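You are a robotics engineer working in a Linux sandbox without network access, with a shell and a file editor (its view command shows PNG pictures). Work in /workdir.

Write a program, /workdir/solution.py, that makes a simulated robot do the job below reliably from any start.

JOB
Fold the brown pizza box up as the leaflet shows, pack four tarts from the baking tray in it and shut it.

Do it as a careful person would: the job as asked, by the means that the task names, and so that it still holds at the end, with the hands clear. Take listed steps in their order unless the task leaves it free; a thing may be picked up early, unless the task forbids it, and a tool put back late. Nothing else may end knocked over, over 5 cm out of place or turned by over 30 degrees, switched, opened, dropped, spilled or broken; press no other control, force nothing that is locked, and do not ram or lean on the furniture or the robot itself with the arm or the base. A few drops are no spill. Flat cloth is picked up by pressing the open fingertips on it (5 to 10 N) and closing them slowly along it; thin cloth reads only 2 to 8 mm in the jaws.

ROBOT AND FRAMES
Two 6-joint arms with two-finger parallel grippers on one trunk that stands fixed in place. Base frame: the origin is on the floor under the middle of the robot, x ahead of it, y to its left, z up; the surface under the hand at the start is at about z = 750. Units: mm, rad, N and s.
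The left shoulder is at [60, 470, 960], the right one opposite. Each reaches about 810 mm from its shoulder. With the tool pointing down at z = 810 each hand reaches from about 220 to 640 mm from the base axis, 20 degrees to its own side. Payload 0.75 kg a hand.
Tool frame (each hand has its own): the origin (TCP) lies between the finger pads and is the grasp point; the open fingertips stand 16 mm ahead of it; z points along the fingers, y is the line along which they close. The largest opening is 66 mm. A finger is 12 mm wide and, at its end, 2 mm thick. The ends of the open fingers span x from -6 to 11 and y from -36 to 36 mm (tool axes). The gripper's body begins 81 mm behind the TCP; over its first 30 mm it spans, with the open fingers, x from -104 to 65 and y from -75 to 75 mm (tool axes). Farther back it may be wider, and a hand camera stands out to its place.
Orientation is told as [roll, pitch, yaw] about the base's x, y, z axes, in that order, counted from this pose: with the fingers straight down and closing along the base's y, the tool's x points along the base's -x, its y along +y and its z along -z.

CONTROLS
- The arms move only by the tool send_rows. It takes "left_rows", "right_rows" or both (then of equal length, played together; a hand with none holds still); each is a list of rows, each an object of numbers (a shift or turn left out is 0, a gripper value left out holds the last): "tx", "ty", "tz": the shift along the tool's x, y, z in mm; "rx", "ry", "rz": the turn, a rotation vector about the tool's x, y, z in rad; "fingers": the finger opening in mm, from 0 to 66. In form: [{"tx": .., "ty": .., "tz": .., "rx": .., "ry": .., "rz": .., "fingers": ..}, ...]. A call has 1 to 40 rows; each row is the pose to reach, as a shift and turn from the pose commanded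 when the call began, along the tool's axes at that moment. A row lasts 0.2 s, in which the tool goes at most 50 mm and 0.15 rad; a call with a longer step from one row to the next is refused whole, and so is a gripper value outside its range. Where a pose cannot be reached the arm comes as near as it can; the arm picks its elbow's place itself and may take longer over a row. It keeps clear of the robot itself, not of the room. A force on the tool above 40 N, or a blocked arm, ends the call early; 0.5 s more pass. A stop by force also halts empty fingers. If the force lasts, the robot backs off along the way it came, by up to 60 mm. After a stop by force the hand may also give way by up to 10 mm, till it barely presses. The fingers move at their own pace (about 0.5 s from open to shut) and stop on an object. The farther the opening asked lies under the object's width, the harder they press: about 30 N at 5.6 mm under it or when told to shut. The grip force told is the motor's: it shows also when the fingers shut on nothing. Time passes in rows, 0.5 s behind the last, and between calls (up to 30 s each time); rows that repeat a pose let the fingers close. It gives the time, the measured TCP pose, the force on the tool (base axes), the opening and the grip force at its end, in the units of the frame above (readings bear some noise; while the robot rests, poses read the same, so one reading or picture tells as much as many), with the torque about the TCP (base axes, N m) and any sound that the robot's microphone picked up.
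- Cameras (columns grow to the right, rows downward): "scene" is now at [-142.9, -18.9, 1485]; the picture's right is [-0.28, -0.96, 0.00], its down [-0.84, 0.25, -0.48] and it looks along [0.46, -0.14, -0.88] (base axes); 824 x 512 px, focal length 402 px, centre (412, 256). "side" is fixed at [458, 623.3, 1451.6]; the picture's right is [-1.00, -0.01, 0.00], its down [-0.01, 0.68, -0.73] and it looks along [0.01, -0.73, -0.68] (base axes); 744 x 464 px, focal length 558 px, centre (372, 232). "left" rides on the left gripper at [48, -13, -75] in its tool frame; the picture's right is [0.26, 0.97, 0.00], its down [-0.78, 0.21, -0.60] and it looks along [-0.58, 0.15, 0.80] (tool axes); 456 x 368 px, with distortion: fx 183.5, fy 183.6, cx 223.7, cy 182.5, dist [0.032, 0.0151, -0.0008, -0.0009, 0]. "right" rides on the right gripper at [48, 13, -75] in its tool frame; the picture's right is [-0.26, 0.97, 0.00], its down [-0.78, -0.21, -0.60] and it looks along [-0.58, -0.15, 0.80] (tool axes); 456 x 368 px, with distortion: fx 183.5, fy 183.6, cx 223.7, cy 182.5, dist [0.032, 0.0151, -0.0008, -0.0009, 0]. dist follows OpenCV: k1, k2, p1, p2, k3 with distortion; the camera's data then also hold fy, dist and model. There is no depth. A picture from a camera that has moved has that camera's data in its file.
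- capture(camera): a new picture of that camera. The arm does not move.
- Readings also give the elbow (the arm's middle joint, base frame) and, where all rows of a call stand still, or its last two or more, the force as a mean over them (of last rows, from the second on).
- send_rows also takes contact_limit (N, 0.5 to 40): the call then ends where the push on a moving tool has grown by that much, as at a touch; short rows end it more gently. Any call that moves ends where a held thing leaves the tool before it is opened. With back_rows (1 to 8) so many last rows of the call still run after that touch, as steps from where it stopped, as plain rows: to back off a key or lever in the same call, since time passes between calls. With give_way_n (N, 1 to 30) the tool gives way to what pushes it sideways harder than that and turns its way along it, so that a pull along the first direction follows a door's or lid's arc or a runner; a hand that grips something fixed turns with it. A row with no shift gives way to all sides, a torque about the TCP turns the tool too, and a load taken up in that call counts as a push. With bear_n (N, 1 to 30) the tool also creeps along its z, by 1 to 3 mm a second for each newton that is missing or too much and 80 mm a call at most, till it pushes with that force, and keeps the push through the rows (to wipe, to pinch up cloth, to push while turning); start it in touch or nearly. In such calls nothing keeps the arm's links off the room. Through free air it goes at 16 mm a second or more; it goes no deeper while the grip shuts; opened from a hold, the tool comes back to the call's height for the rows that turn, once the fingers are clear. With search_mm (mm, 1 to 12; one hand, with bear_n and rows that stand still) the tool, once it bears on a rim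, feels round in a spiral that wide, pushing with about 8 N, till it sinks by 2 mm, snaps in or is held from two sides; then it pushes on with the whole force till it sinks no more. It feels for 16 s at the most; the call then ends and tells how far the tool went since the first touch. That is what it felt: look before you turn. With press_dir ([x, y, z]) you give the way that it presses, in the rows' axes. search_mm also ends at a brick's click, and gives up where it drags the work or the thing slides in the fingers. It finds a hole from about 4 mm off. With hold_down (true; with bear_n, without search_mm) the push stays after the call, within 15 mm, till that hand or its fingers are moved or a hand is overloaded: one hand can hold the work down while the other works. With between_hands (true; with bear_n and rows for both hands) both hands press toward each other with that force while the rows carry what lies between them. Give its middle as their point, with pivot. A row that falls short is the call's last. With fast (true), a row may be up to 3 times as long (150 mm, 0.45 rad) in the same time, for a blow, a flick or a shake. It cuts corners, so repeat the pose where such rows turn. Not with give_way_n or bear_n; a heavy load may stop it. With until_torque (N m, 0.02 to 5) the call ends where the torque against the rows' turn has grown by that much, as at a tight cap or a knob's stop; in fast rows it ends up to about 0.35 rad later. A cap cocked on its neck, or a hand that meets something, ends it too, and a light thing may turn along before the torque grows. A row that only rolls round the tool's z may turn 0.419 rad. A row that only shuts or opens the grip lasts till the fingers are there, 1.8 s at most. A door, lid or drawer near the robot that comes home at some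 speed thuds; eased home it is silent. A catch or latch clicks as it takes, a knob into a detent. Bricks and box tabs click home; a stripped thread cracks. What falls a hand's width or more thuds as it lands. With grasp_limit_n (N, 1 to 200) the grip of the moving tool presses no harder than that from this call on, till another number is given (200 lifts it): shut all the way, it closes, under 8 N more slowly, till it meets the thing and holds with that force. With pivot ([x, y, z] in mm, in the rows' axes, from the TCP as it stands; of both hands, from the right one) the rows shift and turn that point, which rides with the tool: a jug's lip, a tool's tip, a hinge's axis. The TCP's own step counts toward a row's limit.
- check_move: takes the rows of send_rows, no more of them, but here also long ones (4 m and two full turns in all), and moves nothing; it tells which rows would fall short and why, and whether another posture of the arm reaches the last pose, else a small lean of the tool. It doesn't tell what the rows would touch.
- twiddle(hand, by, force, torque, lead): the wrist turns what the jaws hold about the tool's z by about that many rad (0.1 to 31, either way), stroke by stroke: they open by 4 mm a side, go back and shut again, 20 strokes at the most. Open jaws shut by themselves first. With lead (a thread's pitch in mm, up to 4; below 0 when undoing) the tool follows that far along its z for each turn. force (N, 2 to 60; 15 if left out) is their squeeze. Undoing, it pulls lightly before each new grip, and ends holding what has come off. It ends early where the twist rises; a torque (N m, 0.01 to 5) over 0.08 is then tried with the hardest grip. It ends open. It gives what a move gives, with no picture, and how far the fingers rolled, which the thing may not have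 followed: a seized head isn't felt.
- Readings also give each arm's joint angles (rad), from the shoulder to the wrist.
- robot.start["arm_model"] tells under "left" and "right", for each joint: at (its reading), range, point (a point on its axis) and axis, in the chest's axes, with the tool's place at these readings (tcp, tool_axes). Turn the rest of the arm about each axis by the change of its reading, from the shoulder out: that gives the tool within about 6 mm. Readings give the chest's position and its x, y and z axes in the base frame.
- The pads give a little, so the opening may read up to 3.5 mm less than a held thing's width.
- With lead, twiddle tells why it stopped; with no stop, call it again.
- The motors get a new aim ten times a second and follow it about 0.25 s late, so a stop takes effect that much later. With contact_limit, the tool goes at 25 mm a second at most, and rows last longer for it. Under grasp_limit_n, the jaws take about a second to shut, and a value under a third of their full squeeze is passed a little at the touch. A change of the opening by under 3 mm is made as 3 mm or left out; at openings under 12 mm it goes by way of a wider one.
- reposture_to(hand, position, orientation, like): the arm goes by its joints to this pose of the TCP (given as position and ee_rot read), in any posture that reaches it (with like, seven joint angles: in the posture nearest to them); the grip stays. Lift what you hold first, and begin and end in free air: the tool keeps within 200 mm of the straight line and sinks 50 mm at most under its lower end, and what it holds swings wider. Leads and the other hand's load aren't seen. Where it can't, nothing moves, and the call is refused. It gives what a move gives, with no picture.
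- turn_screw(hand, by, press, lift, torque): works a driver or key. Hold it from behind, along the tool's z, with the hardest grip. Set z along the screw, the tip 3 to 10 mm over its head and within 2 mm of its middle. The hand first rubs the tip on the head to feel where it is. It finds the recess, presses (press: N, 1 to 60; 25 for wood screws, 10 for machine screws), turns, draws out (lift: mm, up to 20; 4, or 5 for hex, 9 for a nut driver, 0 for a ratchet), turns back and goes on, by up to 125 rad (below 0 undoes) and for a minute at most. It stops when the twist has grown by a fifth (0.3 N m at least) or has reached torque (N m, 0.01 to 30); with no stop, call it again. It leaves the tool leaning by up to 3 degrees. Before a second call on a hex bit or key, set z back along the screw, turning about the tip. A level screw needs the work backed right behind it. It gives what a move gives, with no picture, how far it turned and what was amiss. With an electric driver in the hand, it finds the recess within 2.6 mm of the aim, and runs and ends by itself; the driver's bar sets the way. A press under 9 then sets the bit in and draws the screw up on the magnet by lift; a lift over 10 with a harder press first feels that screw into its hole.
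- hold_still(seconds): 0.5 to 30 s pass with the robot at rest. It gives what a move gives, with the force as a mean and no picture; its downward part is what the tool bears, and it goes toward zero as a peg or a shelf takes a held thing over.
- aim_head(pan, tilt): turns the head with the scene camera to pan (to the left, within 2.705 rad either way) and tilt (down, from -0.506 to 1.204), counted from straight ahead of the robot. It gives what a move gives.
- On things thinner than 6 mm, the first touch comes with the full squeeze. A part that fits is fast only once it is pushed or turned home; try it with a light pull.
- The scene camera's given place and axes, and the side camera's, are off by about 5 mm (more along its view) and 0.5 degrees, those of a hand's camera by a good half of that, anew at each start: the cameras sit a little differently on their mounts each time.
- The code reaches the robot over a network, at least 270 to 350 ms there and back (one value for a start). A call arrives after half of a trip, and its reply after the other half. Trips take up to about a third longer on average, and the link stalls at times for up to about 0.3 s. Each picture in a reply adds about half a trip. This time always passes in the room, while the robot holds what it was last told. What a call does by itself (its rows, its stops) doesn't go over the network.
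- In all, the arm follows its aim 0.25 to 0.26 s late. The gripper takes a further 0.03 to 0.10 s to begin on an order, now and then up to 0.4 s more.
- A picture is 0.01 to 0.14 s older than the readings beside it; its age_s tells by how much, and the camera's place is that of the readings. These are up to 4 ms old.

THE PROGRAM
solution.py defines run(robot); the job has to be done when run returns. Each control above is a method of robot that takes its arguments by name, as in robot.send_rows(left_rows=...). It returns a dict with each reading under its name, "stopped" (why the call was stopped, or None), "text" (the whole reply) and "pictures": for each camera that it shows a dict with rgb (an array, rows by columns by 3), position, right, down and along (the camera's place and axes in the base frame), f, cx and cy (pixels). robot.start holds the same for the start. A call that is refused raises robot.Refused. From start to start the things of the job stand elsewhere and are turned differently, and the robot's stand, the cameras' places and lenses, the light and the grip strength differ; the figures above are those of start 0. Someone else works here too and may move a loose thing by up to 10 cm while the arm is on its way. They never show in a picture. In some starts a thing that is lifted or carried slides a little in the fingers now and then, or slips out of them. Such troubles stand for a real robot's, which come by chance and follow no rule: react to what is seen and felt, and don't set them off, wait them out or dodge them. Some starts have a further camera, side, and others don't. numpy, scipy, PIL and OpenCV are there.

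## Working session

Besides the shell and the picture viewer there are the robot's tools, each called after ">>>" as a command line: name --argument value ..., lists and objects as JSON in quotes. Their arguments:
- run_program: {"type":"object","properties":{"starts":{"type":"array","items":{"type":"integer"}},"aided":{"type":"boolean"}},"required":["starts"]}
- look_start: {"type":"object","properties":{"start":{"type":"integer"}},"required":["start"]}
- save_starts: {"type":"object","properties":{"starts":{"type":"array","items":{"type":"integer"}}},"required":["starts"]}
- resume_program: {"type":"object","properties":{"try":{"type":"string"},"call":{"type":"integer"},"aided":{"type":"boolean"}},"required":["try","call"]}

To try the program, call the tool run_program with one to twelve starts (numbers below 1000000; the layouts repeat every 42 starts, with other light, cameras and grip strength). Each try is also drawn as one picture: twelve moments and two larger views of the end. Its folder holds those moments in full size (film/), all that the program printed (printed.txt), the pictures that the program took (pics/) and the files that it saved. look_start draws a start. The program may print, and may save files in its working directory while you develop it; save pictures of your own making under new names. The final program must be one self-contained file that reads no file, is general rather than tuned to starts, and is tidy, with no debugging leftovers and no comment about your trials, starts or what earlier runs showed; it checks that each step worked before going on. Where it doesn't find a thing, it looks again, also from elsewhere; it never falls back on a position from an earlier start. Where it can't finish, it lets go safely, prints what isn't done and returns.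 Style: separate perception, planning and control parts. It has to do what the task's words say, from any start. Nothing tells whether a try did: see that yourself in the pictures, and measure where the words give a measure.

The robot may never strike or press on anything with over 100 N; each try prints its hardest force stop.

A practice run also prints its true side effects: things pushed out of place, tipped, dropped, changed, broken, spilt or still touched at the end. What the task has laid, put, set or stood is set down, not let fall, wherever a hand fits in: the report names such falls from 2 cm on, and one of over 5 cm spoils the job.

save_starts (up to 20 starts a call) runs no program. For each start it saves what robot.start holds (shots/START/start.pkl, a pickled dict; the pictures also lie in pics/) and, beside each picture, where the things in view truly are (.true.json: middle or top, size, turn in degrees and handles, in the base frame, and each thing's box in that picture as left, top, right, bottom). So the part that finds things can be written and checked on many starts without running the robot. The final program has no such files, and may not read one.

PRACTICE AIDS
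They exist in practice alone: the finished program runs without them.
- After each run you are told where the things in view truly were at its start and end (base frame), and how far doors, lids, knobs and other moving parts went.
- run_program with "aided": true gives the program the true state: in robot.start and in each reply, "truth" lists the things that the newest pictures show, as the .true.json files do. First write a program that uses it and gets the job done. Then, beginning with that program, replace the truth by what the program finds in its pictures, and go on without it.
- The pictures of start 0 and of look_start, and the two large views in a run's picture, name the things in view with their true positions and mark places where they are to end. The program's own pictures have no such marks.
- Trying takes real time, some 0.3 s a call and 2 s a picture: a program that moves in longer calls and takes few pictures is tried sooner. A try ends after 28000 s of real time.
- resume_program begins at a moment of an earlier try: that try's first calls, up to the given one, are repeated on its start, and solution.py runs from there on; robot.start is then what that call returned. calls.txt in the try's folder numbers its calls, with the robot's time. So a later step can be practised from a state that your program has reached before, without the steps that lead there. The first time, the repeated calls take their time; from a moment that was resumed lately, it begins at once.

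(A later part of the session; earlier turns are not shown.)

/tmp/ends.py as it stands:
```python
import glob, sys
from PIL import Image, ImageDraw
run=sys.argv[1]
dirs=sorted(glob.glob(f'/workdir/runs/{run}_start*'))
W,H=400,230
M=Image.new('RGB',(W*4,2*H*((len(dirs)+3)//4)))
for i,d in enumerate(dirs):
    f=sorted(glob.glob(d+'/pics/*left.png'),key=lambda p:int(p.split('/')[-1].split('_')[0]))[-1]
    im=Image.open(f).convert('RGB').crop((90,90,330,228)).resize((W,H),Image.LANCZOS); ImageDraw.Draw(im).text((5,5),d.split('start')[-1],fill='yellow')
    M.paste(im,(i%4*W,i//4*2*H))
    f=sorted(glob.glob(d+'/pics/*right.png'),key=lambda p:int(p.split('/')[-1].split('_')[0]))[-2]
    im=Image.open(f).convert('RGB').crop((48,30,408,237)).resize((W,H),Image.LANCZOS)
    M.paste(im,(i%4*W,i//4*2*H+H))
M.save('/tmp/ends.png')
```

>>> run_program --starts '[656,657,658,659,660,661,633,637,641,647,665,670]'

```text
start 656: the program ran to its end; ended at 1690 s after 696 calls; force stops 2, the hardest at 42 N; side effects: none; picture: runs/098_start656/film.png
truly, at the start (base frame, mm): brown pizza box middle [349.0, -212.0, 751.0], turned -175.0 degrees; tart middle [395.0, 207.0, 764.0], turned 159.0 degrees; brown pizza box inside top [349.0, -214.0, 753.0], turned -175.0 degrees; tart middle [364.0, 129.0, 764.0], turned -101.0 degrees; tart middle [316.0, 238.0, 764.0], turned -151.0 degrees; tart middle [286.0, 159.0, 764.0], turned -51.0 degrees; brown pizza box front wall middle [338.0, -97.0, 751.0], turned to -0.0 degrees (shut 90.0, open 0.0); brown pizza box wall top middle [335.0, -69.0, 751.0], turned to -0.0 degrees (shut 90.0, open 0.0); brown pizza box inner wall middle [333.0, -43.0, 751.0], turned to 0.0 degrees (shut 90.0, open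 0.0); brown pizza box right front ear middle [228.0, -105.0, 751.0], turned to -0.0 degrees (shut 90.0, open 0.0); baking tray middle [340.0, 183.0, 754.0], turned 159.0 degrees; brown pizza box left front ear middle [448.0, -84.0, 751.0], turned to -0.0 degrees (shut 90.0, open 0.0); brown pizza box right side middle [239.0, -222.0, 751.0], turned to 0.0 degrees (shut 90.0, open 0.0); brown pizza box left side middle [459.0, -201.0, 751.0], turned to 0.0 degrees (shut 90.0, open 0.0); brown pizza box back wall middle [360.0, -327.0, 751.0], turned to -0.0 degrees (shut 90.0, open 0.0); brown pizza box right back ear middle [250.0, -337.0, 751.0], turned to 0.0 degrees (shut 90.0, open 0.0)
truly, at the end (base frame, mm): brown pizza box middle [346.0, -187.0, 751.0], turned 176.0 degrees; tart middle [311.0, -211.0, 763.0], turned -67.0 degrees; brown pizza box inside top [346.0, -189.0, 753.0], turned 176.0 degrees; tart middle [372.0, -214.0, 763.0], turned -33.0 degrees; tart middle [379.0, -155.0, 763.0], turned -178.0 degrees; tart middle [318.0, -146.0, 763.0], turned 126.0 degrees; red towel middle [316.0, 490.0, 771.0], its own corners [[346.0, 541.0, 751.0], [360.0, 427.0, 751.0], [314.0, 452.0, 787.0], [289.0, 596.0, 751.0]], 27% lying open; baking tray middle [340.0, 183.0, 754.0], turned 159.0 degrees; brown pizza box back wall middle [341.0, -280.0, 776.0], turned to 87.5 degrees (shut 90.0, open 0.0); brown pizza box right back ear middle [281.0, -272.0, 776.0], turned to 89.4 degrees (shut 90.0, open 0.0); brown pizza box left back ear middle [400.0, -279.0, 776.0], turned to 89.4 degrees (shut 90.0, open 0.0); square bowl middle [730.0, 321.0, 922.0], turned -84.0 degrees
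truly, parts that move: brown pizza box front wall turns from 90 (shut) to 0 (open) degrees: -0 at the start, -0.2 to 90.5 on the way, 89.4 at the end; brown pizza box wall top turns from 90 (shut) to 0 (open) degrees: -0 at the start, -0.1 to 95.1 on the way, 91.3 at the end; brown pizza box inner wall turns from 90 (shut) to 0 (open) degrees: 0 at the start, -0.1 to 155 on the way, 87.8 at the end; brown pizza box right front ear turns from 90 (shut) to 0 (open) degrees: -0 at the start, -24.6 to 149.7 on the way, 89.6 at the end; brown pizza box left front ear turns from 90 (shut) to 0 (open) degrees: -0 at the start, -1.8 to 148.1 on the way, 89.6 at the end; brown pizza box right side turns from 90 (shut) to 0 (open) degrees: 0 at the start, 0 to 145 on the way, 89.7 at the end; brown pizza box left side turns from 90 (shut) to 0 (open) degrees: 0 at the start, 0 to 135.8 on the way, 89.6 at the end; brown pizza box back wall turns from 90 (shut) to 0 (open) degrees: -0 at the start, -3.6 to 90.5 on the way, 87.5 at the end
Setback: the right arm was stopped in row 27 (right hand): the force on the tool passed its limit at 41 N (the readings are from after the stop); the commanded pose is now the measured one.
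Setback: a tart is not where it was seen.
The box is folded, packed with four tarts and shut.

start 657: the program ran to its end; ended at 1765 s after 727 calls; force stops 2, the hardest at 42 N; side effects: none; picture: runs/098_start657/film.png
truly, at the start (base frame, mm): brown pizza box middle [396.0, -201.0, 751.0], turned 161.0 degrees; tart middle [385.0, 120.0, 764.0], turned -67.0 degrees; brown pizza box inside top [395.0, -203.0, 753.0], turned 161.0 degrees; tart middle [436.0, 187.0, 764.0], turned -167.0 degrees; tart middle [503.0, 136.0, 764.0], turned 143.0 degrees; tart middle [452.0, 69.0, 764.0], turned -117.0 degrees; brown pizza box right side middle [292.0, -165.0, 751.0], turned to 0.0 degrees (shut 90.0, open 0.0); brown pizza box front wall middle [434.0, -92.0, 751.0], turned to -0.0 degrees (shut 90.0, open 0.0); brown pizza box back wall middle [358.0, -311.0, 751.0], turned to -0.0 degrees (shut 90.0, open 0.0); brown pizza box wall top middle [443.0, -66.0, 751.0], turned to -0.0 degrees (shut 90.0, open 0.0); brown pizza box left side middle [501.0, -238.0, 751.0], turned to 0.0 degrees (shut 90.0, open 0.0); brown pizza box right front ear middle [330.0, -54.0, 751.0], turned to -0.0 degrees (shut 90.0, open 0.0); brown pizza box right back ear middle [254.0, -274.0, 751.0], turned to 0.0 degrees (shut 90.0, open 0.0); brown pizza box inner wall middle [452.0, -41.0, 751.0], turned to 0.0 degrees (shut 90.0, open 0.0); brown pizza box left front ear middle [539.0, -127.0, 751.0], turned to -0.0 degrees (shut 90.0, open 0.0); brown pizza box left back ear middle [462.0, -347.0, 751.0], turned to 0.0 degrees (shut 90.0, open 0.0)
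truly, at the end (base frame, mm): brown pizza box middle [365.0, -205.0, 751.0], turned -180.0 degrees; tart middle [334.0, -233.0, 763.0], turned -139.0 degrees; brown pizza box inside top [365.0, -206.0, 753.0], turned -180.0 degrees; tart middle [392.0, -234.0, 763.0], turned 5.0 degrees; tart middle [396.0, -173.0, 763.0], turned 113.0 degrees; tart middle [335.0, -171.0, 763.0], turned 163.0 degrees; red towel middle [366.0, 440.0, 771.0], its own corners [[396.0, 491.0, 751.0], [410.0, 377.0, 751.0], [364.0, 402.0, 787.0], [339.0, 546.0, 751.0]], 27% lying open; brown pizza box right back ear middle [306.0, -293.0, 776.0], turned to 89.4 degrees (shut 90.0, open 0.0); brown pizza box back wall middle [365.0, -297.0, 776.0], turned to 87.5 degrees (shut 90.0, open 0.0); baking tray middle [444.0, 128.0, 754.0], turned 143.0 degrees; brown pizza box left back ear middle [425.0, -293.0, 776.0], turned to 89.4 degrees (shut 90.0, open 0.0)
truly, parts that move: brown pizza box right side turns from 90 (shut) to 0 (open) degrees: 0 at the start, 0 to 136.6 on the way, 89.7 at the end; brown pizza box front wall turns from 90 (shut) to 0 (open) degrees: -0 at the start, -1 to 90.7 on the way, 89.4 at the end; brown pizza box back wall turns from 90 (shut) to 0 (open) degrees: -0 at the start, -3.4 to 90.5 on the way, 87.5 at the end; brown pizza box wall top turns from 90 (shut) to 0 (open) degrees: -0 at the start, -0.1 to 95.1 on the way, 91.5 at the end; brown pizza box left side turns from 90 (shut) to 0 (open) degrees: 0 at the start, 0 to 135.4 on the way, 89.6 at the end; brown pizza box right front ear turns from 90 (shut) to 0 (open) degrees: -0 at the start, -4.3 to 149.5 on the way, 89.6 at the end; brown pizza box right back ear turns from 90 (shut) to 0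 (open) degrees: 0 at the start, -4.3 to 149.9 on the way, 89.4 at the end; brown pizza box inner wall turns from 90 (shut) to 0 (open) degrees: 0 at the start, -0.1 to 154.6 on the way, 88.2 at the end
Setback: the right arm was stopped in row 12 (right hand): the force on the tool passed its limit at 40 N (the readings are from after the stop); the commanded pose is now the measured one.
The box is folded, packed with four tarts and shut.

start 658: the program ran to its end; ended at 1540 s after 671 calls; force stops 0; side effects: none; picture: runs/098_start658/film.png
truly, at the start (base frame, mm): brown pizza box middle [346.0, -267.0, 751.0], turned -169.0 degrees; tart middle [450.0, 19.0, 764.0], turned 168.0 degrees; brown pizza box inside top [347.0, -268.0, 753.0], turned -169.0 degrees; tart middle [482.0, 97.0, 764.0], turned -142.0 degrees; tart middle [560.0, 65.0, 764.0], turned 118.0 degrees; tart middle [528.0, -13.0, 764.0], turned 68.0 degrees; brown pizza box front wall middle [324.0, -153.0, 751.0], turned to -0.0 degrees (shut 90.0, open 0.0); brown pizza box left front ear middle [432.0, -130.0, 751.0], turned to -0.0 degrees (shut 90.0, open 0.0); brown pizza box wall top middle [319.0, -126.0, 751.0], turned to -0.0 degrees (shut 90.0, open 0.0); brown pizza box left side middle [455.0, -246.0, 751.0], turned to 0.0 degrees (shut 90.0, open 0.0); brown pizza box inner wall middle [314.0, -100.0, 751.0], turned to 0.0 degrees (shut 90.0, open 0.0); baking tray middle [505.0, 42.0, 754.0], turned 68.0 degrees; brown pizza box right front ear middle [215.0, -173.0, 751.0], turned to -0.0 degrees (shut 90.0, open 0.0); brown pizza box right side middle [238.0, -288.0, 751.0], turned to 0.0 degrees (shut 90.0, open 0.0); brown pizza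 box back wall middle [369.0, -380.0, 751.0], turned to -0.0 degrees (shut 90.0, open 0.0); brown pizza box left back ear middle [477.0, -359.0, 751.0], turned to 0.0 degrees (shut 90.0, open 0.0)
truly, at the end (base frame, mm): brown pizza box middle [358.0, -210.0, 751.0], turned 174.0 degrees; tart middle [322.0, -231.0, 763.0], turned 141.0 degrees; brown pizza box inside top [358.0, -212.0, 753.0], turned 174.0 degrees; tart middle [383.0, -238.0, 763.0], turned 132.0 degrees; tart middle [394.0, -174.0, 763.0], turned -178.0 degrees; tart middle [331.0, -169.0, 763.0], turned 80.0 degrees; red towel middle [366.0, 390.0, 771.0], its own corners [[396.0, 441.0, 751.0], [410.0, 327.0, 751.0], [364.0, 352.0, 787.0], [339.0, 496.0, 751.0]], 27% lying open; brown pizza box back wall middle [348.0, -302.0, 776.0], turned to 87.5 degrees (shut 90.0, open 0.0); brown pizza box right back ear middle [289.0, -291.0, 776.0], turned to 89.4 degrees (shut 90.0, open 0.0); brown pizza box left back ear middle [408.0, -304.0, 776.0], turned to 89.4 degrees (shut 90.0, open 0.0); brown pizza box lid middle [357.0, -217.0, 796.0], turned to 94.7 degrees (shut 90.0, open 0.0)
truly, parts that move: brown pizza box front wall turns from 90 (shut) to 0 (open) degrees: -0 at the start, -0.3 to 90.6 on the way, 89.4 at the end; brown pizza box left front ear turns from 90 (shut) to 0 (open) degrees: -0 at the start, -5 to 150.9 on the way, 89.6 at the end; brown pizza box wall top turns from 90 (shut) to 0 (open) degrees: -0 at the start, -0.7 to 95.1 on the way, 91.6 at the end; brown pizza box left side turns from 90 (shut) to 0 (open) degrees: 0 at the start, 0 to 138 on the way, 89.6 at the end; brown pizza box inner wall turns from 90 (shut) to 0 (open) degrees: 0 at the start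, 0 to 150.1 on the way, 87.6 at the end; brown pizza box right front ear turns from 90 (shut) to 0 (open) degrees: -0 at the start, -23.5 to 148.4 on the way, 89.6 at the end; brown pizza box right side turns from 90 (shut) to 0 (open) degrees: 0 at the start, 0 to 144.6 on the way, 89.7 at the end; brown pizza box back wall turns from 90 (shut) to 0 (open) degrees: -0 at the start, -3.4 to 90.5 on the way, 87.5 at the end
The box is folded, packed with four tarts and shut.

start 659: the program ran to its end; ended at 1682 s after 684 calls; force stops 0; side effects: none; picture: runs/098_start659/film.png
truly, at the start (base frame, mm): brown pizza box middle [449.0, -225.0, 751.0], turned 175.0 degrees; tart middle [372.0, 142.0, 764.0], turned -151.0 degrees; brown pizza box inside top [449.0, -226.0, 753.0], turned 175.0 degrees; tart middle [420.0, 33.0, 764.0], turned -101.0 degrees; tart middle [450.0, 112.0, 764.0], turned 159.0 degrees; tart middle [342.0, 64.0, 764.0], turned -51.0 degrees; brown pizza box right front ear middle [349.0, -99.0, 751.0], turned to -0.0 degrees (shut 90.0, open 0.0); brown pizza box right side middle [339.0, -216.0, 751.0], turned to 0.0 degrees (shut 90.0, open 0.0); brown pizza box front wall middle [459.0, -109.0, 751.0], turned to -0.0 degrees (shut 90.0, open 0.0); brown pizza box wall top middle [461.0, -82.0, 751.0], turned to -0.0 degrees (shut 90.0, open 0.0); brown pizza box inner wall middle [463.0, -55.0, 751.0], turned to 0.0 degrees (shut 90.0, open 0.0); brown pizza box right back ear middle [330.0, -331.0, 751.0], turned to 0.0 degrees (shut 90.0, open 0.0); brown pizza box left front ear middle [569.0, -117.0, 751.0], turned to -0.0 degrees (shut 90.0, open 0.0); brown pizza box left side middle [560.0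, -234.0, 751.0], turned to 0.0 degrees (shut 90.0, open 0.0); baking tray middle [396.0, 88.0, 754.0], turned 159.0 degrees; brown pizza box back wall middle [440.0, -340.0, 751.0], turned to -0.0 degrees (shut 90.0, open 0.0)
truly, at the end (base frame, mm): brown pizza box middle [357.0, -201.0, 751.0], turned 176.0 degrees; tart middle [320.0, -230.0, 763.0], turned -72.0 degrees; brown pizza box inside top [357.0, -202.0, 753.0], turned 176.0 degrees; tart middle [382.0, -230.0, 763.0], turned -36.0 degrees; tart middle [391.0, -165.0, 763.0], turned -178.0 degrees; tart middle [331.0, -159.0, 763.0], turned 127.0 degrees; red towel middle [366.0, 390.0, 771.0], its own corners [[396.0, 441.0, 751.0], [410.0, 327.0, 751.0], [364.0, 352.0, 787.0], [339.0, 496.0, 751.0]], 27% lying open; brown pizza box right back ear middle [292.0, -285.0, 776.0], turned to 89.4 degrees (shut 90.0, open 0.0); brown pizza box back wall middle [351.0, -293.0, 776.0], turned to 87.8 degrees (shut 90.0, open 0.0); brown pizza box left back ear middle [411.0, -293.0, 776.0], turned to 89.4 degrees (shut 90.0, open 0.0); baking tray middle [396.0, 88.0, 754.0], turned 159.0 degrees
truly, parts that move: brown pizza box right front ear turns from 90 (shut) to 0 (open) degrees: -0 at the start, -24.4 to 149.6 on the way, 89.6 at the end; brown pizza box right side turns from 90 (shut) to 0 (open) degrees: 0 at the start, 0 to 144.9 on the way, 89.8 at the end; brown pizza box front wall turns from 90 (shut) to 0 (open) degrees: -0 at the start, -0.6 to 90.6 on the way, 89.5 at the end; brown pizza box wall top turns from 90 (shut) to 0 (open) degrees: -0 at the start, -0 to 95.1 on the way, 90.7 at the end; brown pizza box inner wall turns from 90 (shut) to 0 (open) degrees: 0 at the start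, 0 to 155.3 on the way, 89.9 at the end; brown pizza box right back ear turns from 90 (shut) to 0 (open) degrees: 0 at the start, -24.4 to 149.3 on the way, 89.4 at the end; brown pizza box left front ear turns from 90 (shut) to 0 (open) degrees: -0 at the start, -6.7 to 149.4 on the way, 89.6 at the end; brown pizza box left side turns from 90 (shut) to 0 (open) degrees: 0 at the start, 0 to 139.3 on the way, 89.6 at the end
The box is folded, packed with four tarts and shut.

start 660: the program ran to its end; ended at 1631 s after 665 calls; force stops 1, the hardest at 40 N; side effects: none; picture: runs/098_start660/film.png
truly, at the start (base frame, mm): brown pizza box middle [475.0, -316.0, 751.0], turned -175.0 degrees; tart middle [397.0, 14.0, 764.0], turned 122.0 degrees; brown pizza box inside top [475.0, -318.0, 753.0], turned -175.0 degrees; tart middle [475.0, 46.0, 764.0], turned 172.0 degrees; tart middle [507.0, -31.0, 764.0], turned 72.0 degrees; tart middle [429.0, -64.0, 764.0], turned 22.0 degrees; baking tray middle [452.0, -9.0, 754.0], turned 22.0 degrees; brown pizza box inner wall middle [461.0, -146.0, 751.0], turned to 0.0 degrees (shut 90.0, open 0.0); brown pizza box wall top middle [463.0, -173.0, 751.0], turned to -0.0 degrees (shut 90.0, open 0.0); brown pizza box right front ear middle [355.0, -208.0, 751.0], turned to -0.0 degrees (shut 90.0, open 0.0); brown pizza box front wall middle [465.0, -200.0, 751.0], turned to -0.0 degrees (shut 90.0, open 0.0); brown pizza box right back ear middle [375.0, -440.0, 751.0], turned to 0.0 degrees (shut 90.0, open 0.0); brown pizza box right side middle [365.0, -325.0, 751.0], turned to 0.0 degrees (shut 90.0, open 0.0); brown pizza box back wall middle [485.0, -431.0, 751.0],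 turned to -0.0 degrees (shut 90.0, open 0.0); brown pizza box right lid wing middle [394.0, -553.0, 751.0], turned to 0.0 degrees (shut 90.0, open 0.0); brown pizza box left front ear middle [575.0, -190.0, 751.0], turned to -0.0 degrees (shut 90.0, open 0.0)
truly, at the end (base frame, mm): brown pizza box middle [389.0, -210.0, 751.0], turned 175.0 degrees; tart middle [358.0, -232.0, 763.0], turned 13.0 degrees; tart middle [420.0, -242.0, 763.0], turned -163.0 degrees; tart middle [419.0, -182.0, 763.0], turned 67.0 degrees; tart middle [360.0, -174.0, 763.0], turned 148.0 degrees; red towel middle [466.0, 340.0, 771.0], its own corners [[496.0, 391.0, 751.0], [510.0, 277.0, 751.0], [464.0, 302.0, 787.0], [439.0, 446.0, 751.0]], 27% lying open; brown pizza box right back ear middle [321.0, -293.0, 776.0], turned to 89.4 degrees (shut 90.0, open 0.0); brown pizza box back wall middle [380.0, -302.0, 776.0], turned to 87.5 degrees (shut 90.0, open 0.0); brown pizza box left back ear middle [440.0, -304.0, 776.0], turned to 89.4 degrees (shut 90.0, open 0.0)
truly, parts that move: brown pizza box inner wall turns from 90 (shut) to 0 (open) degrees: 0 at the start, -0.1 to 155.1 on the way, 89.4 at the end; brown pizza box wall top turns from 90 (shut) to 0 (open) degrees: -0 at the start, -0.1 to 95.1 on the way, 91.1 at the end; brown pizza box right front ear turns from 90 (shut) to 0 (open) degrees: -0 at the start, -18.6 to 148.6 on the way, 89.6 at the end; brown pizza box front wall turns from 90 (shut) to 0 (open) degrees: -0 at the start, -0.2 to 92 on the way, 89.5 at the end; brown pizza box right back ear turns from 90 (shut) to 0 (open) degrees: 0 at the start, -18.6 to 149.3 on the way, 89.4 at the end; brown pizza box right side turns from 90 (shut) to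 0 (open) degrees: 0 at the start, 0 to 142.8 on the way, 89.8 at the end; brown pizza box back wall turns from 90 (shut) to 0 (open) degrees: -0 at the start, -0.2 to 90.5 on the way, 87.5 at the end; brown pizza box right lid wing turns from 90 (shut) to 0 (open) degrees: 0 at the start, 0 to 150.3 on the way, 87.8 at the end
Setback: the right arm was short of its goal.
Setback: the left arm was stopped in row 5 (left hand): the force on the tool passed its limit at 40 N (the readings are from after the stop); the commanded pose is now the measured one.
The box is folded, packed with four tarts and shut.

start 661: the program ran to its end; ended at 1504 s after 614 calls; force stops 0; side effects: none; picture: runs/098_start661/film.png
truly, at the start (base frame, mm): brown pizza box middle [406.0, -250.0, 751.0], turned 160.0 degrees; tart middle [334.0, 27.0, 764.0], turned -77.0 degrees; brown pizza box inside top [405.0, -251.0, 753.0], turned 160.0 degrees; tart middle [247.0, 107.0, 764.0], turned -127.0 degrees; tart middle [250.0, 23.0, 764.0], turned -27.0 degrees; tart middle [331.0, 111.0, 764.0], turned -177.0 degrees; baking tray middle [290.0, 67.0, 754.0], turned -177.0 degrees; brown pizza box right front ear middle [341.0, -102.0, 751.0], turned to -0.0 degrees (shut 90.0, open 0.0); brown pizza box inner wall middle [463.0, -90.0, 751.0], turned to 0.0 degrees (shut 90.0, open 0.0); brown pizza box right side middle [301.0, -212.0, 751.0], turned to 0.0 degrees (shut 90.0, open 0.0); brown pizza box wall top middle [454.0, -115.0, 751.0], turned to -0.0 degrees (shut 90.0, open 0.0); brown pizza box front wall middle [445.0, -141.0, 751.0], turned to -0.0 degrees (shut 90.0, open 0.0); brown pizza box right back ear middle [263.0, -321.0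, 751.0], turned to 0.0 degrees (shut 90.0, open 0.0); brown pizza box back wall middle [366.0, -359.0, 751.0], turned to -0.0 degrees (shut 90.0, open 0.0); red towel middle [316.0, 390.0, 771.0], its own corners [[346.0, 441.0, 751.0], [360.0, 327.0, 751.0], [314.0, 352.0, 787.0], [289.0, 496.0, 751.0]], 27% lying open; brown pizza box left side middle [510.0, -287.0, 751.0], turned to 0.0 degrees (shut 90.0, open 0.0)
truly, at the end (base frame, mm): brown pizza box middle [356.0, -199.0, 751.0], turned 177.0 degrees; tart middle [325.0, -223.0, 763.0], turned -53.0 degrees; brown pizza box inside top [356.0, -201.0, 753.0], turned 177.0 degrees; tart middle [383.0, -228.0, 763.0], turned -6.0 degrees; tart middle [389.0, -168.0, 763.0], turned -156.0 degrees; tart middle [327.0, -164.0, 763.0], turned 142.0 degrees; red towel middle [316.0, 390.0, 771.0], its own corners [[346.0, 441.0, 751.0], [360.0, 327.0, 751.0], [314.0, 352.0, 787.0], [289.0, 496.0, 751.0]], 27% lying open; brown pizza box right back ear middle [293.0, -285.0, 775.0], turned to 89.4 degrees (shut 90.0, open 0.0); brown pizza box back wall middle [352.0, -292.0, 776.0], turned to 87.5 degrees (shut 90.0, open 0.0); brown pizza box left back ear middle [412.0, -291.0, 776.0], turned to 89.4 degrees (shut 90.0, open 0.0); baking tray middle [290.0, 67.0, 754.0], turned -177.0 degrees; square bowl middle [730.0, 334.0, 922.0], turned -85.0 degrees
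truly, parts that move: brown pizza box right front ear turns from 90 (shut) to 0 (open) degrees: -0 at the start, -13.4 to 149.8 on the way, 89.6 at the end; brown pizza box inner wall turns from 90 (shut) to 0 (open) degrees: 0 at the start, -0.6 to 154.9 on the way, 87.9 at the end; brown pizza box right side turns from 90 (shut) to 0 (open) degrees: 0 at the start, 0 to 141 on the way, 90 at the end; brown pizza box wall top turns from 90 (shut) to 0 (open) degrees: -0 at the start, -0.2 to 95.1 on the way, 91.6 at the end; brown pizza box front wall turns from 90 (shut) to 0 (open) degrees: -0 at the start, -0.2 to 90.6 on the way, 89.4 at the end; brown pizza box right back ear turns from 90 (shut) to 0 (open) degrees: 0 at the start, -13.4 to 150.4 on the way, 89.4 at the end; brown pizza box back wall turns from 90 (shut) to 0 (open) degrees: -0 at the start, -0.2 to 90.5 on the way, 87.5 at the end; brown pizza box left side turns from 90 (shut) to 0 (open) degrees: 0 at the start, 0 to 141.3 on the way, 89.6 at the end
The box is folded, packed with four tarts and shut.

start 633: the program ran to its end; ended at 1714 s after 682 calls; force stops 0; side effects: none; picture: runs/098_start633/film.png
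truly, at the start (base frame, mm): brown pizza box middle [511.0, -267.0, 751.0], turned 166.0 degrees; tart middle [624.0, 110.0, 764.0], turned -25.0 degrees; brown pizza box inside top [510.0, -269.0, 753.0], turned 166.0 degrees; tart middle [555.0, 159.0, 764.0], turned -125.0 degrees; tart middle [506.0, 90.0, 764.0], turned -75.0 degrees; tart middle [575.0, 41.0, 764.0], turned 25.0 degrees; brown pizza box right side middle [404.0, -240.0, 751.0], turned to 0.0 degrees (shut 90.0, open 0.0); brown pizza box right front ear middle [433.0, -126.0, 751.0], turned to -0.0 degrees (shut 90.0, open 0.0); brown pizza box right back ear middle [375.0, -351.0, 751.0], turned to 0.0 degrees (shut 90.0, open 0.0); brown pizza box front wall middle [540.0, -155.0, 751.0], turned to -0.0 degrees (shut 90.0, open 0.0); brown pizza box wall top middle [546.0, -129.0, 751.0], turned to -0.0 degrees (shut 90.0, open 0.0); brown pizza box inner wall middle [553.0, -103.0, 751.0], turned to 0.0 degrees (shut 90.0, open 0.0); brown pizza box back wall middle [482.0, -380.0, 751.0], turned to -0.0 degrees (shut 90.0, open 0.0); red towel middle [416.0, 440.0, 771.0], its own corners [[446.0, 491.0, 751.0], [460.0, 377.0, 751.0], [414.0, 402.0, 787.0], [389.0, 546.0, 751.0]], 27% lying open; brown pizza box right lid wing middle [356.0, -465.0, 751.0], turned to 0.0 degrees (shut 90.0, open 0.0); brown pizza box left side middle [618.0, -295.0, 751.0], turned to 0.0 degrees (shut 90.0, open 0.0)
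truly, at the end (base frame, mm): brown pizza box middle [366.0, -192.0, 751.0], turned 177.0 degrees; tart middle [337.0, -214.0, 763.0], turned -104.0 degrees; brown pizza box inside top [366.0, -194.0, 753.0], turned 177.0 degrees; tart middle [392.0, -219.0, 763.0], turned 85.0 degrees; tart middle [402.0, -156.0, 763.0], turned -163.0 degrees; tart middle [340.0, -151.0, 763.0], turned -61.0 degrees; red towel middle [416.0, 440.0, 771.0], its own corners [[446.0, 491.0, 751.0], [460.0, 377.0, 751.0], [414.0, 402.0, 787.0], [389.0, 546.0, 751.0]], 27% lying open; brown pizza box right back ear middle [302.0, -277.0, 775.0], turned to 89.5 degrees (shut 90.0, open 0.0); brown pizza box back wall middle [361.0, -285.0, 776.0], turned to 87.7 degrees (shut 90.0, open 0.0); brown pizza box left back ear middle [421.0, -284.0, 776.0], turned to 89.4 degrees (shut 90.0, open 0.0)
truly, parts that move: brown pizza box right side turns from 90 (shut) to 0 (open) degrees: 0 at the start, 0 to 146.8 on the way, 90.2 at the end; brown pizza box right front ear turns from 90 (shut) to 0 (open) degrees: -0 at the start, -27.9 to 149.4 on the way, 89.6 at the end; brown pizza box right back ear turns from 90 (shut) to 0 (open) degrees: 0 at the start, -27.9 to 148.6 on the way, 89.5 at the end; brown pizza box front wall turns from 90 (shut) to 0 (open) degrees: -0 at the start, -0.4 to 90.6 on the way, 89.5 at the end; brown pizza box wall top turns from 90 (shut) to 0 (open) degrees: -0 at the start, -0.1 to 95.1 on the way, 91.7 at the end; brown pizza box inner wall turns from 90 (shut) to 0 (open) degrees: 0 at the start, -0.1 to 154.9 on the way, 88.8 at the end; brown pizza box back wall turns from 90 (shut) to 0 (open) degrees: -0 at the start, -3.1 to 91.3 on the way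, 87.7 at the end; brown pizza box right lid wing turns from 90 (shut) to 0 (open) degrees: 0 at the start, -0.2 to 149.6 on the way, 87.9 at the end
The box is folded, packed with four tarts and shut.

start 637: the program ran to its end; ended at 1513 s after 640 calls; force stops 0; side effects: none; picture: runs/098_start637/film.png
truly, at the start (base frame, mm): brown pizza box middle [450.0, -150.0, 751.0], turned 143.0 degrees; tart middle [453.0, 92.0, 764.0], turned -78.0 degrees; brown pizza box inside top [449.0, -151.0, 753.0], turned 143.0 degrees; tart middle [450.0, 176.0, 764.0], turned -178.0 degrees; tart middle [366.0, 173.0, 764.0], turned -128.0 degrees; tart middle [369.0, 89.0, 764.0], turned -28.0 degrees; brown pizza box right side middle [361.0, -84.0, 751.0], turned to 0.0 degrees (shut 90.0, open 0.0); brown pizza box right back ear middle [293.0, -176.0, 751.0], turned to 0.0 degrees (shut 90.0, open 0.0); brown pizza box back wall middle [381.0, -242.0, 751.0], turned to -0.0 degrees (shut 90.0, open 0.0); brown pizza box right front ear middle [432.0, 11.0, 751.0], turned to -0.0 degrees (shut 90.0, open 0.0); brown pizza box right lid wing middle [233.0, -274.0, 751.0], turned to 0.0 degrees (shut 90.0, open 0.0); baking tray middle [410.0, 133.0, 754.0], turned -178.0 degrees; brown pizza box front wall middle [519.0, -57.0, 751.0], turned to -0.0 degrees (shut 90.0, open 0.0); brown pizza box lid middle [315.0, -331.0, 751.0], turned to -0.0 degrees (shut 90.0, open 0.0); brown pizza box wall top middle [536.0, -35.0, 751.0], turned to -0.0 degrees (shut 90.0, open 0.0); brown pizza box left side middle [539.0, -216.0, 751.0], turned to -0.0 degrees (shut 90.0, open 0.0)
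truly, at the end (base frame, mm): brown pizza box middle [355.0, -192.0, 751.0], turned 178.0 degrees; tart middle [325.0, -218.0, 763.0], turned -45.0 degrees; brown pizza box inside top [355.0, -194.0, 753.0], turned 178.0 degrees; tart middle [380.0, -219.0, 763.0], turned -13.0 degrees; tart middle [390.0, -154.0, 763.0], turned 174.0 degrees; tart middle [328.0, -152.0, 763.0], turned 150.0 degrees; red towel middle [416.0, 440.0, 771.0], its own corners [[446.0, 491.0, 751.0], [460.0, 377.0, 751.0], [414.0, 402.0, 787.0], [389.0, 546.0, 751.0]], 27% lying open; baking tray middle [410.0, 133.0, 754.0], turned -178.0 degrees; brown pizza box right back ear middle [293.0, -279.0, 776.0], turned to 89.4 degrees (shut 90.0, open 0.0); brown pizza box back wall middle [352.0, -285.0, 776.0], turned to 87.5 degrees (shut 90.0, open 0.0); brown pizza box left back ear middle [412.0, -282.0, 776.0], turned to 89.4 degrees (shut 90.0, open 0.0)
truly, parts that move: brown pizza box right side turns from 90 (shut) to 0 (open) degrees: 0 at the start, 0 to 143.5 on the way, 89.7 at the end; brown pizza box right back ear turns from 90 (shut) to 0 (open) degrees: 0 at the start, -20.5 to 150 on the way, 89.4 at the end; brown pizza box back wall turns from 90 (shut) to 0 (open) degrees: -0 at the start, -3.6 to 90.5 on the way, 87.5 at the end; brown pizza box right front ear turns from 90 (shut) to 0 (open) degrees: -0 at the start, -20.5 to 149.8 on the way, 89.6 at the end; brown pizza box right lid wing turns from 90 (shut) to 0 (open) degrees: 0 at the start, 0 to 150.5 on the way, 87.8 at the end; brown pizza box front wall turns from 90 (shut) to 0 (open) degrees: -0 at the start, -0.2 to 90.6 on the way, 89.5 at the end; brown pizza box lid turns from 90 (shut) to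 0 (open) degrees: -0 at the start, -1.5 to 94.7 on the way, 94.7 at the end; brown pizza box wall top turns from 90 (shut) to 0 (open) degrees: -0 at the start, -0 to 95.1 on the way, 91.9 at the end
Setback: the fingers missed a tart.
The box is folded, packed with four tarts and shut.

start 641: the program ran to its end; ended at 1604 s after 667 calls; force stops 0; side effects: none; picture: runs/098_start641/film.png
truly, at the start (base frame, mm): brown pizza box middle [421.0, -241.0, 751.0], turned 148.0 degrees; tart middle [582.0, 196.0, 764.0], turned 14.0 degrees; brown pizza box inside top [420.0, -243.0, 753.0], turned 148.0 degrees; tart middle [498.0, 190.0, 764.0], turned -86.0 degrees; tart middle [504.0, 106.0, 764.0], turned -36.0 degrees; tart middle [588.0, 112.0, 764.0], turned 64.0 degrees; brown pizza box right side middle [328.0, -182.0, 751.0], turned to 0.0 degrees (shut 90.0, open 0.0); brown pizza box right front ear middle [391.0, -83.0, 751.0], turned to 0.0 degrees (shut 90.0, open 0.0); brown pizza box right back ear middle [266.0, -279.0, 751.0], turned to 0.0 degrees (shut 90.0, open 0.0); brown pizza box front wall middle [484.0, -143.0, 751.0], turned to -0.0 degrees (shut 90.0, open 0.0); brown pizza box back wall middle [359.0, -339.0, 751.0], turned to -0.0 degrees (shut 90.0, open 0.0); brown pizza box wall top middle [498.0, -120.0, 751.0], turned to -0.0 degrees (shut 90.0, open 0.0); brown pizza box inner wall middle [513.0, -98.0, 751.0], turned to -0.0 degrees (shut 90.0, open 0.0); brown pizza box right lid wing middle [213.0, -381.0, 751.0], turned to 0.0 degrees (shut 90.0, open 0.0); brown pizza box left side middle [515.0, -300.0, 751.0], turned to -0.0 degrees (shut 90.0, open 0.0); brown pizza box left front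 ear middle [578.0, -201.0, 751.0], turned to -0.0 degrees (shut 90.0, open 0.0)
truly, at the end (base frame, mm): brown pizza box middle [357.0, -194.0, 751.0], turned 180.0 degrees; tart middle [330.0, -219.0, 763.0], turned -64.0 degrees; tart middle [383.0, -222.0, 763.0], turned 120.0 degrees; tart middle [389.0, -158.0, 763.0], turned -121.0 degrees; tart middle [328.0, -158.0, 763.0], turned -26.0 degrees; red towel middle [416.0, 440.0, 771.0], its own corners [[446.0, 491.0, 751.0], [460.0, 377.0, 751.0], [414.0, 402.0, 787.0], [389.0, 546.0, 751.0]], 27% lying open; brown pizza box back wall middle [356.0, -287.0, 776.0], turned to 87.6 degrees (shut 90.0, open 0.0); brown pizza box left back ear middle [416.0, -283.0, 776.0], turned to 89.4 degrees (shut 90.0, open 0.0); baking tray middle [543.0, 151.0, 754.0], turned -86.0 degrees
truly, parts that move: brown pizza box right side turns from 90 (shut) to 0 (open) degrees: 0 at the start, 0 to 139.5 on the way, 89.7 at the end; brown pizza box right front ear turns from 90 (shut) to 0 (open) degrees: 0 at the start, -10.6 to 150.1 on the way, 89.6 at the end; brown pizza box right back ear turns from 90 (shut) to 0 (open) degrees: 0 at the start, -10.5 to 149.9 on the way, 89.4 at the end; brown pizza box front wall turns from 90 (shut) to 0 (open) degrees: -0 at the start, -0.2 to 90.6 on the way, 89.4 at the end; brown pizza box back wall turns from 90 (shut) to 0 (open) degrees: -0 at the start, -3.2 to 90.5 on the way, 87.6 at the end; brown pizza box wall top turns from 90 (shut) to 0 (open) degrees: -0 at the start, -0 to 95.1 on the way, 91 at the end; brown pizza box inner wall turns from 90 (shut) to 0 (open) degrees: -0 at the start, -0.5 to 155.6 on the way, 89.2 at the end; brown pizza box right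 lid wing turns from 90 (shut) to 0 (open) degrees: 0 at the start, 0 to 150.2 on the way, 87.8 at the end
The box is folded, packed with four tarts and shut.

start 647: the program ran to its end; ended at 1707 s after 710 calls; force stops 3, the hardest at 47 N; side effects: none; picture: runs/098_start647/film.png
truly, at the start (base frame, mm): brown pizza box middle [392.0, -259.0, 751.0], turned -171.0 degrees; tart middle [473.0, 104.0, 764.0], turned 180.0 degrees; brown pizza box inside top [393.0, -261.0, 753.0], turned -171.0 degrees; tart middle [473.0, 20.0, 764.0], turned -80.0 degrees; tart middle [389.0, 105.0, 764.0], turned -130.0 degrees; tart middle [389.0, 21.0, 764.0], turned -30.0 degrees; brown pizza box front wall middle [374.0, -145.0, 751.0], turned to -0.0 degrees (shut 90.0, open 0.0); brown pizza box right side middle [283.0, -277.0, 751.0], turned to 0.0 degrees (shut 90.0, open 0.0); brown pizza box wall top middle [369.0, -118.0, 751.0], turned to -0.0 degrees (shut 90.0, open 0.0); brown pizza box right front ear middle [264.0, -161.0, 751.0], turned to -0.0 degrees (shut 90.0, open 0.0); brown pizza box inner wall middle [365.0, -91.0, 751.0], turned to 0.0 degrees (shut 90.0, open 0.0); brown pizza box left side middle [502.0, -241.0, 751.0], turned to 0.0 degrees (shut 90.0, open 0.0); brown pizza box left front ear middle [482.0, -125.0, 751.0], turned to -0.0 degrees (shut 90.0, open 0.0); brown pizza box back wall middle [411.0, -373.0, 751.0], turned to -0.0 degrees (shut 90.0, open 0.0); brown pizza box right back ear middle [302.0, -390.0, 751.0], turned to 0.0 degrees (shut 90.0, open 0.0); brown pizza box left back ear middle [520.0, -355.0, 751.0], turned to 0.0 degrees (shut 90.0, open 0.0)
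truly, at the end (base frame, mm): brown pizza box middle [355.0, -178.0, 751.0], turned 179.0 degrees; tart middle [321.0, -208.0, 763.0], turned -42.0 degrees; brown pizza box inside top [355.0, -180.0, 753.0], turned 179.0 degrees; tart middle [391.0, -207.0, 763.0], turned -9.0 degrees; tart middle [385.0, -147.0, 763.0], turned -148.0 degrees; tart middle [325.0, -142.0, 763.0], turned 154.0 degrees; red towel middle [416.0, 340.0, 771.0], its own corners [[446.0, 391.0, 751.0], [460.0, 277.0, 751.0], [414.0, 302.0, 787.0], [389.0, 446.0, 751.0]], 27% lying open; brown pizza box right back ear middle [294.0, -265.0, 776.0], turned to 89.4 degrees (shut 90.0, open 0.0); brown pizza box back wall middle [353.0, -271.0, 776.0], turned to 87.5 degrees (shut 90.0, open 0.0); brown pizza box left back ear middle [413.0, -268.0, 776.0], turned to 89.4 degrees (shut 90.0, open 0.0)
truly, parts that move: brown pizza box front wall turns from 90 (shut) to 0 (open) degrees: -0 at the start, -0.3 to 98.1 on the way, 89.5 at the end; brown pizza box right side turns from 90 (shut) to 0 (open) degrees: 0 at the start, 0 to 136 on the way, 89.8 at the end; brown pizza box wall top turns from 90 (shut) to 0 (open) degrees: -0 at the start, -0.6 to 95.1 on the way, 91.3 at the end; brown pizza box right front ear turns from 90 (shut) to 0 (open) degrees: -0 at the start, -3.2 to 149.7 on the way, 89.6 at the end; brown pizza box inner wall turns from 90 (shut) to 0 (open) degrees: 0 at the start, 0 to 155.1 on the way, 89.2 at the end; brown pizza box left side turns from 90 (shut) to 0 (open) degrees: 0 at the start, 0 to 137.5 on the way, 89.6 at the end; brown pizza box left front ear turns from 90 (shut) to 0 (open) degrees: -0 at the start, -4.3 to 151.5 on the way, 89.6 at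 the end; brown pizza box back wall turns from 90 (shut) to 0 (open) degrees: -0 at the start, -0.3 to 90.5 on the way, 87.5 at the end
Setback: the right arm was stopped in row 8 (right hand): the force on the tool passed its limit at 40 N (the readings are from after the stop); the commanded pose is now the measured one.
Setback: the left arm was stopped in row 7 (left hand): the force on the tool passed its limit at 47 N (the readings are from after the stop); the commanded pose is now the measured one.
The box is folded, packed with four tarts and shut.

start 665: the program ran to its end; ended at 1548 s after 649 calls; force stops 2, the hardest at 42 N; side effects: none; picture: runs/098_start665/film.png
truly, at the start (base frame, mm): brown pizza box middle [479.0, -214.0, 751.0], turned -161.0 degrees; tart middle [540.0, 188.0, 764.0], turned 137.0 degrees; brown pizza box inside top [480.0, -216.0, 753.0], turned -161.0 degrees; tart middle [478.0, 245.0, 764.0], turned -173.0 degrees; tart middle [421.0, 183.0, 764.0], turned -73.0 degrees; tart middle [483.0, 126.0, 764.0], turned -123.0 degrees; brown pizza box right front ear middle [337.0, -138.0, 751.0], turned to -0.0 degrees (shut 90.0, open 0.0); brown pizza box wall top middle [433.0, -78.0, 751.0], turned to -0.0 degrees (shut 90.0, open 0.0); brown pizza box front wall middle [442.0, -104.0, 751.0], turned to -0.0 degrees (shut 90.0, open 0.0); brown pizza box inner wall middle [425.0, -53.0, 751.0], turned to 0.0 degrees (shut 90.0, open 0.0); brown pizza box right side middle [374.0, -250.0, 751.0], turned to 0.0 degrees (shut 90.0, open 0.0); brown pizza box left front ear middle [546.0, -67.0, 751.0], turned to -0.0 degrees (shut 90.0, open 0.0); baking tray middle [480.0, 185.0,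 754.0], turned 137.0 degrees; brown pizza box right back ear middle [412.0, -359.0, 751.0], turned to 0.0 degrees (shut 90.0, open 0.0); brown pizza box left side middle [584.0, -179.0, 751.0], turned to 0.0 degrees (shut 90.0, open 0.0); brown pizza box back wall middle [516.0, -324.0, 751.0], turned to -0.0 degrees (shut 90.0, open 0.0)
truly, at the end (base frame, mm): brown pizza box middle [387.0, -190.0, 751.0], turned 177.0 degrees; tart middle [355.0, -215.0, 763.0], turned -147.0 degrees; tart middle [414.0, -216.0, 763.0], turned -13.0 degrees; tart middle [421.0, -157.0, 763.0], turned 99.0 degrees; tart middle [358.0, -152.0, 763.0], turned 147.0 degrees; red towel middle [466.0, 490.0, 771.0], its own corners [[496.0, 540.0, 751.0], [510.0, 427.0, 751.0], [464.0, 452.0, 787.0], [439.0, 596.0, 751.0]], 27% lying open; baking tray middle [480.0, 185.0, 754.0], turned 137.0 degrees; brown pizza box right back ear middle [322.0, -275.0, 775.0], turned to 89.4 degrees (shut 90.0, open 0.0); brown pizza box back wall middle [381.0, -283.0, 776.0], turned to 87.5 degrees (shut 90.0, open 0.0); brown pizza box left back ear middle [441.0, -282.0, 776.0], turned to 89.4 degrees (shut 90.0, open 0.0)
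truly, parts that move: brown pizza box right front ear turns from 90 (shut) to 0 (open) degrees: -0 at the start, -21.9 to 148.2 on the way, 89.6 at the end; brown pizza box wall top turns from 90 (shut) to 0 (open) degrees: -0 at the start, -0.1 to 95 on the way, 91.9 at the end; brown pizza box front wall turns from 90 (shut) to 0 (open) degrees: -0 at the start, -0.3 to 90.6 on the way, 89.5 at the end; brown pizza box inner wall turns from 90 (shut) to 0 (open) degrees: 0 at the start, 0 to 155.5 on the way, 88.6 at the end; brown pizza box right side turns from 90 (shut) to 0 (open) degrees: 0 at the start, 0 to 144 on the way, 90.5 at the end; brown pizza box left front ear turns from 90 (shut) to 0 (open) degrees: -0 at the start, -2.6 to 150.3 on the way, 89.6 at the end; brown pizza box right back ear turns from 90 (shut) to 0 (open) degrees: 0 at the start, -21.9 to 150.1 on the way, 89.4 at the end; brown pizza box left side turns from 90 (shut) to 0 (open) degrees: 0 at the start, 0 to 136.3 on the way, 89.6 at the end
Setback: the right arm was stopped in row 12 (right hand): the force on the tool passed its limit at 40 N (the readings are from after the stop); the commanded pose is now the measured one.
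The box is folded, packed with four tarts and shut.

start 670: the program ran to its end; ended at 1679 s after 669 calls; force stops 0; side effects: none; picture: runs/098_start670/film.png
truly, at the start (base frame, mm): brown pizza box middle [455.0, -224.0, 751.0], turned 171.0 degrees; tart middle [426.0, 65.0, 764.0], turned 54.0 degrees; brown pizza box inside top [455.0, -225.0, 753.0], turned 171.0 degrees; tart middle [408.0, 183.0, 764.0], turned -156.0 degrees; tart middle [359.0, 115.0, 764.0], turned 154.0 degrees; tart middle [476.0, 133.0, 764.0], turned 104.0 degrees; baking tray middle [417.0, 124.0, 754.0], turned 54.0 degrees; brown pizza box right front ear middle [365.0, -90.0, 751.0], turned to -0.0 degrees (shut 90.0, open 0.0); brown pizza box right side middle [346.0, -206.0, 751.0], turned to 0.0 degrees (shut 90.0, open 0.0); brown pizza box front wall middle [474.0, -109.0, 751.0], turned to -0.0 degrees (shut 90.0, open 0.0); brown pizza box wall top middle [478.0, -82.0, 751.0], turned to -0.0 degrees (shut 90.0, open 0.0); brown pizza box right back ear middle [328.0, -320.0, 751.0], turned to 0.0 degrees (shut 90.0, open 0.0); brown pizza box inner wall middle [482.0, -56.0, 751.0], turned to 0.0 degrees (shut 90.0, open 0.0); red towel middle [366.0, 490.0, 771.0], its own corners [[396.0, 541.0, 751.0], [410.0, 427.0, 751.0], [364.0, 452.0, 787.0], [339.0, 596.0, 751.0]], 27% lying open; brown pizza box back wall middle [437.0, -338.0, 751.0], turned to -0.0 degrees (shut 90.0, open 0.0); brown pizza box left front ear middle [583.0, -125.0, 751.0], turned to -0.0 degrees (shut 90.0, open 0.0)
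truly, at the end (base frame, mm): brown pizza box middle [354.0, -192.0, 751.0], turned 179.0 degrees; tart middle [324.0, -217.0, 763.0], turned 33.0 degrees; brown pizza box inside top [354.0, -194.0, 753.0], turned 179.0 degrees; tart middle [380.0, -219.0, 763.0], turned -136.0 degrees; tart middle [386.0, -158.0, 763.0], turned 74.0 degrees; tart middle [324.0, -154.0, 763.0], turned 174.0 degrees; red towel middle [366.0, 490.0, 771.0], its own corners [[396.0, 541.0, 751.0], [410.0, 427.0, 751.0], [364.0, 452.0, 787.0], [339.0, 596.0, 751.0]], 27% lying open; baking tray middle [417.0, 124.0, 754.0], turned 54.0 degrees; brown pizza box right back ear middle [293.0, -279.0, 775.0], turned to 89.5 degrees (shut 90.0, open 0.0); brown pizza box back wall middle [352.0, -285.0, 776.0], turned to 87.7 degrees (shut 90.0, open 0.0); brown pizza box left back ear middle [412.0, -282.0, 776.0], turned to 89.4 degrees (shut 90.0, open 0.0)
truly, parts that move: brown pizza box right front ear turns from 90 (shut) to 0 (open) degrees: -0 at the start, -20 to 149.9 on the way, 89.6 at the end; brown pizza box right side turns from 90 (shut) to 0 (open) degrees: 0 at the start, 0 to 143.3 on the way, 90.5 at the end; brown pizza box front wall turns from 90 (shut) to 0 (open) degrees: -0 at the start, -0.9 to 90.7 on the way, 89.5 at the end; brown pizza box wall top turns from 90 (shut) to 0 (open) degrees: -0 at the start, -0.1 to 95.1 on the way, 91.2 at the end; brown pizza box right back ear turns from 90 (shut) to 0 (open) degrees: 0 at the start, -19.9 to 149.1 on the way, 89.5 at the end; brown pizza box inner wall turns from 90 (shut) to 0 (open) degrees: 0 at the start, 0 to 154.7 on the way, 89.3 at the end; brown pizza box back wall turns from 90 (shut) to 0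 (open) degrees: -0 at the start, -3.7 to 90.5 on the way, 87.7 at the end; brown pizza box left front ear turns from 90 (shut) to 0 (open) degrees: -0 at the start, -6.7 to 150.4 on the way, 89.6 at the end
The box is folded, packed with four tarts and shut.
```

```bash
cd /workdir; python3 /tmp/ends.py 098; cmp solution.py /tmp/solution_098.py && echo same; for s in 637 647 656 657 660 665; do echo == $s; grep -n -i "force on the tool\|blocked\|left the tool" runs/098_start$s/calls.txt | cut -c1-170 | head -12; done; head -5 runs/098_start637/calls.txt
```

```text
same
== 637
== 647
== 656
== 657
== 660
== 665
1 0.9 s reposture_to
2 3.5 s send_rows
3 4.6 s reposture_to
4 7.8 s send_rows
5 9.2 s aim_head
```

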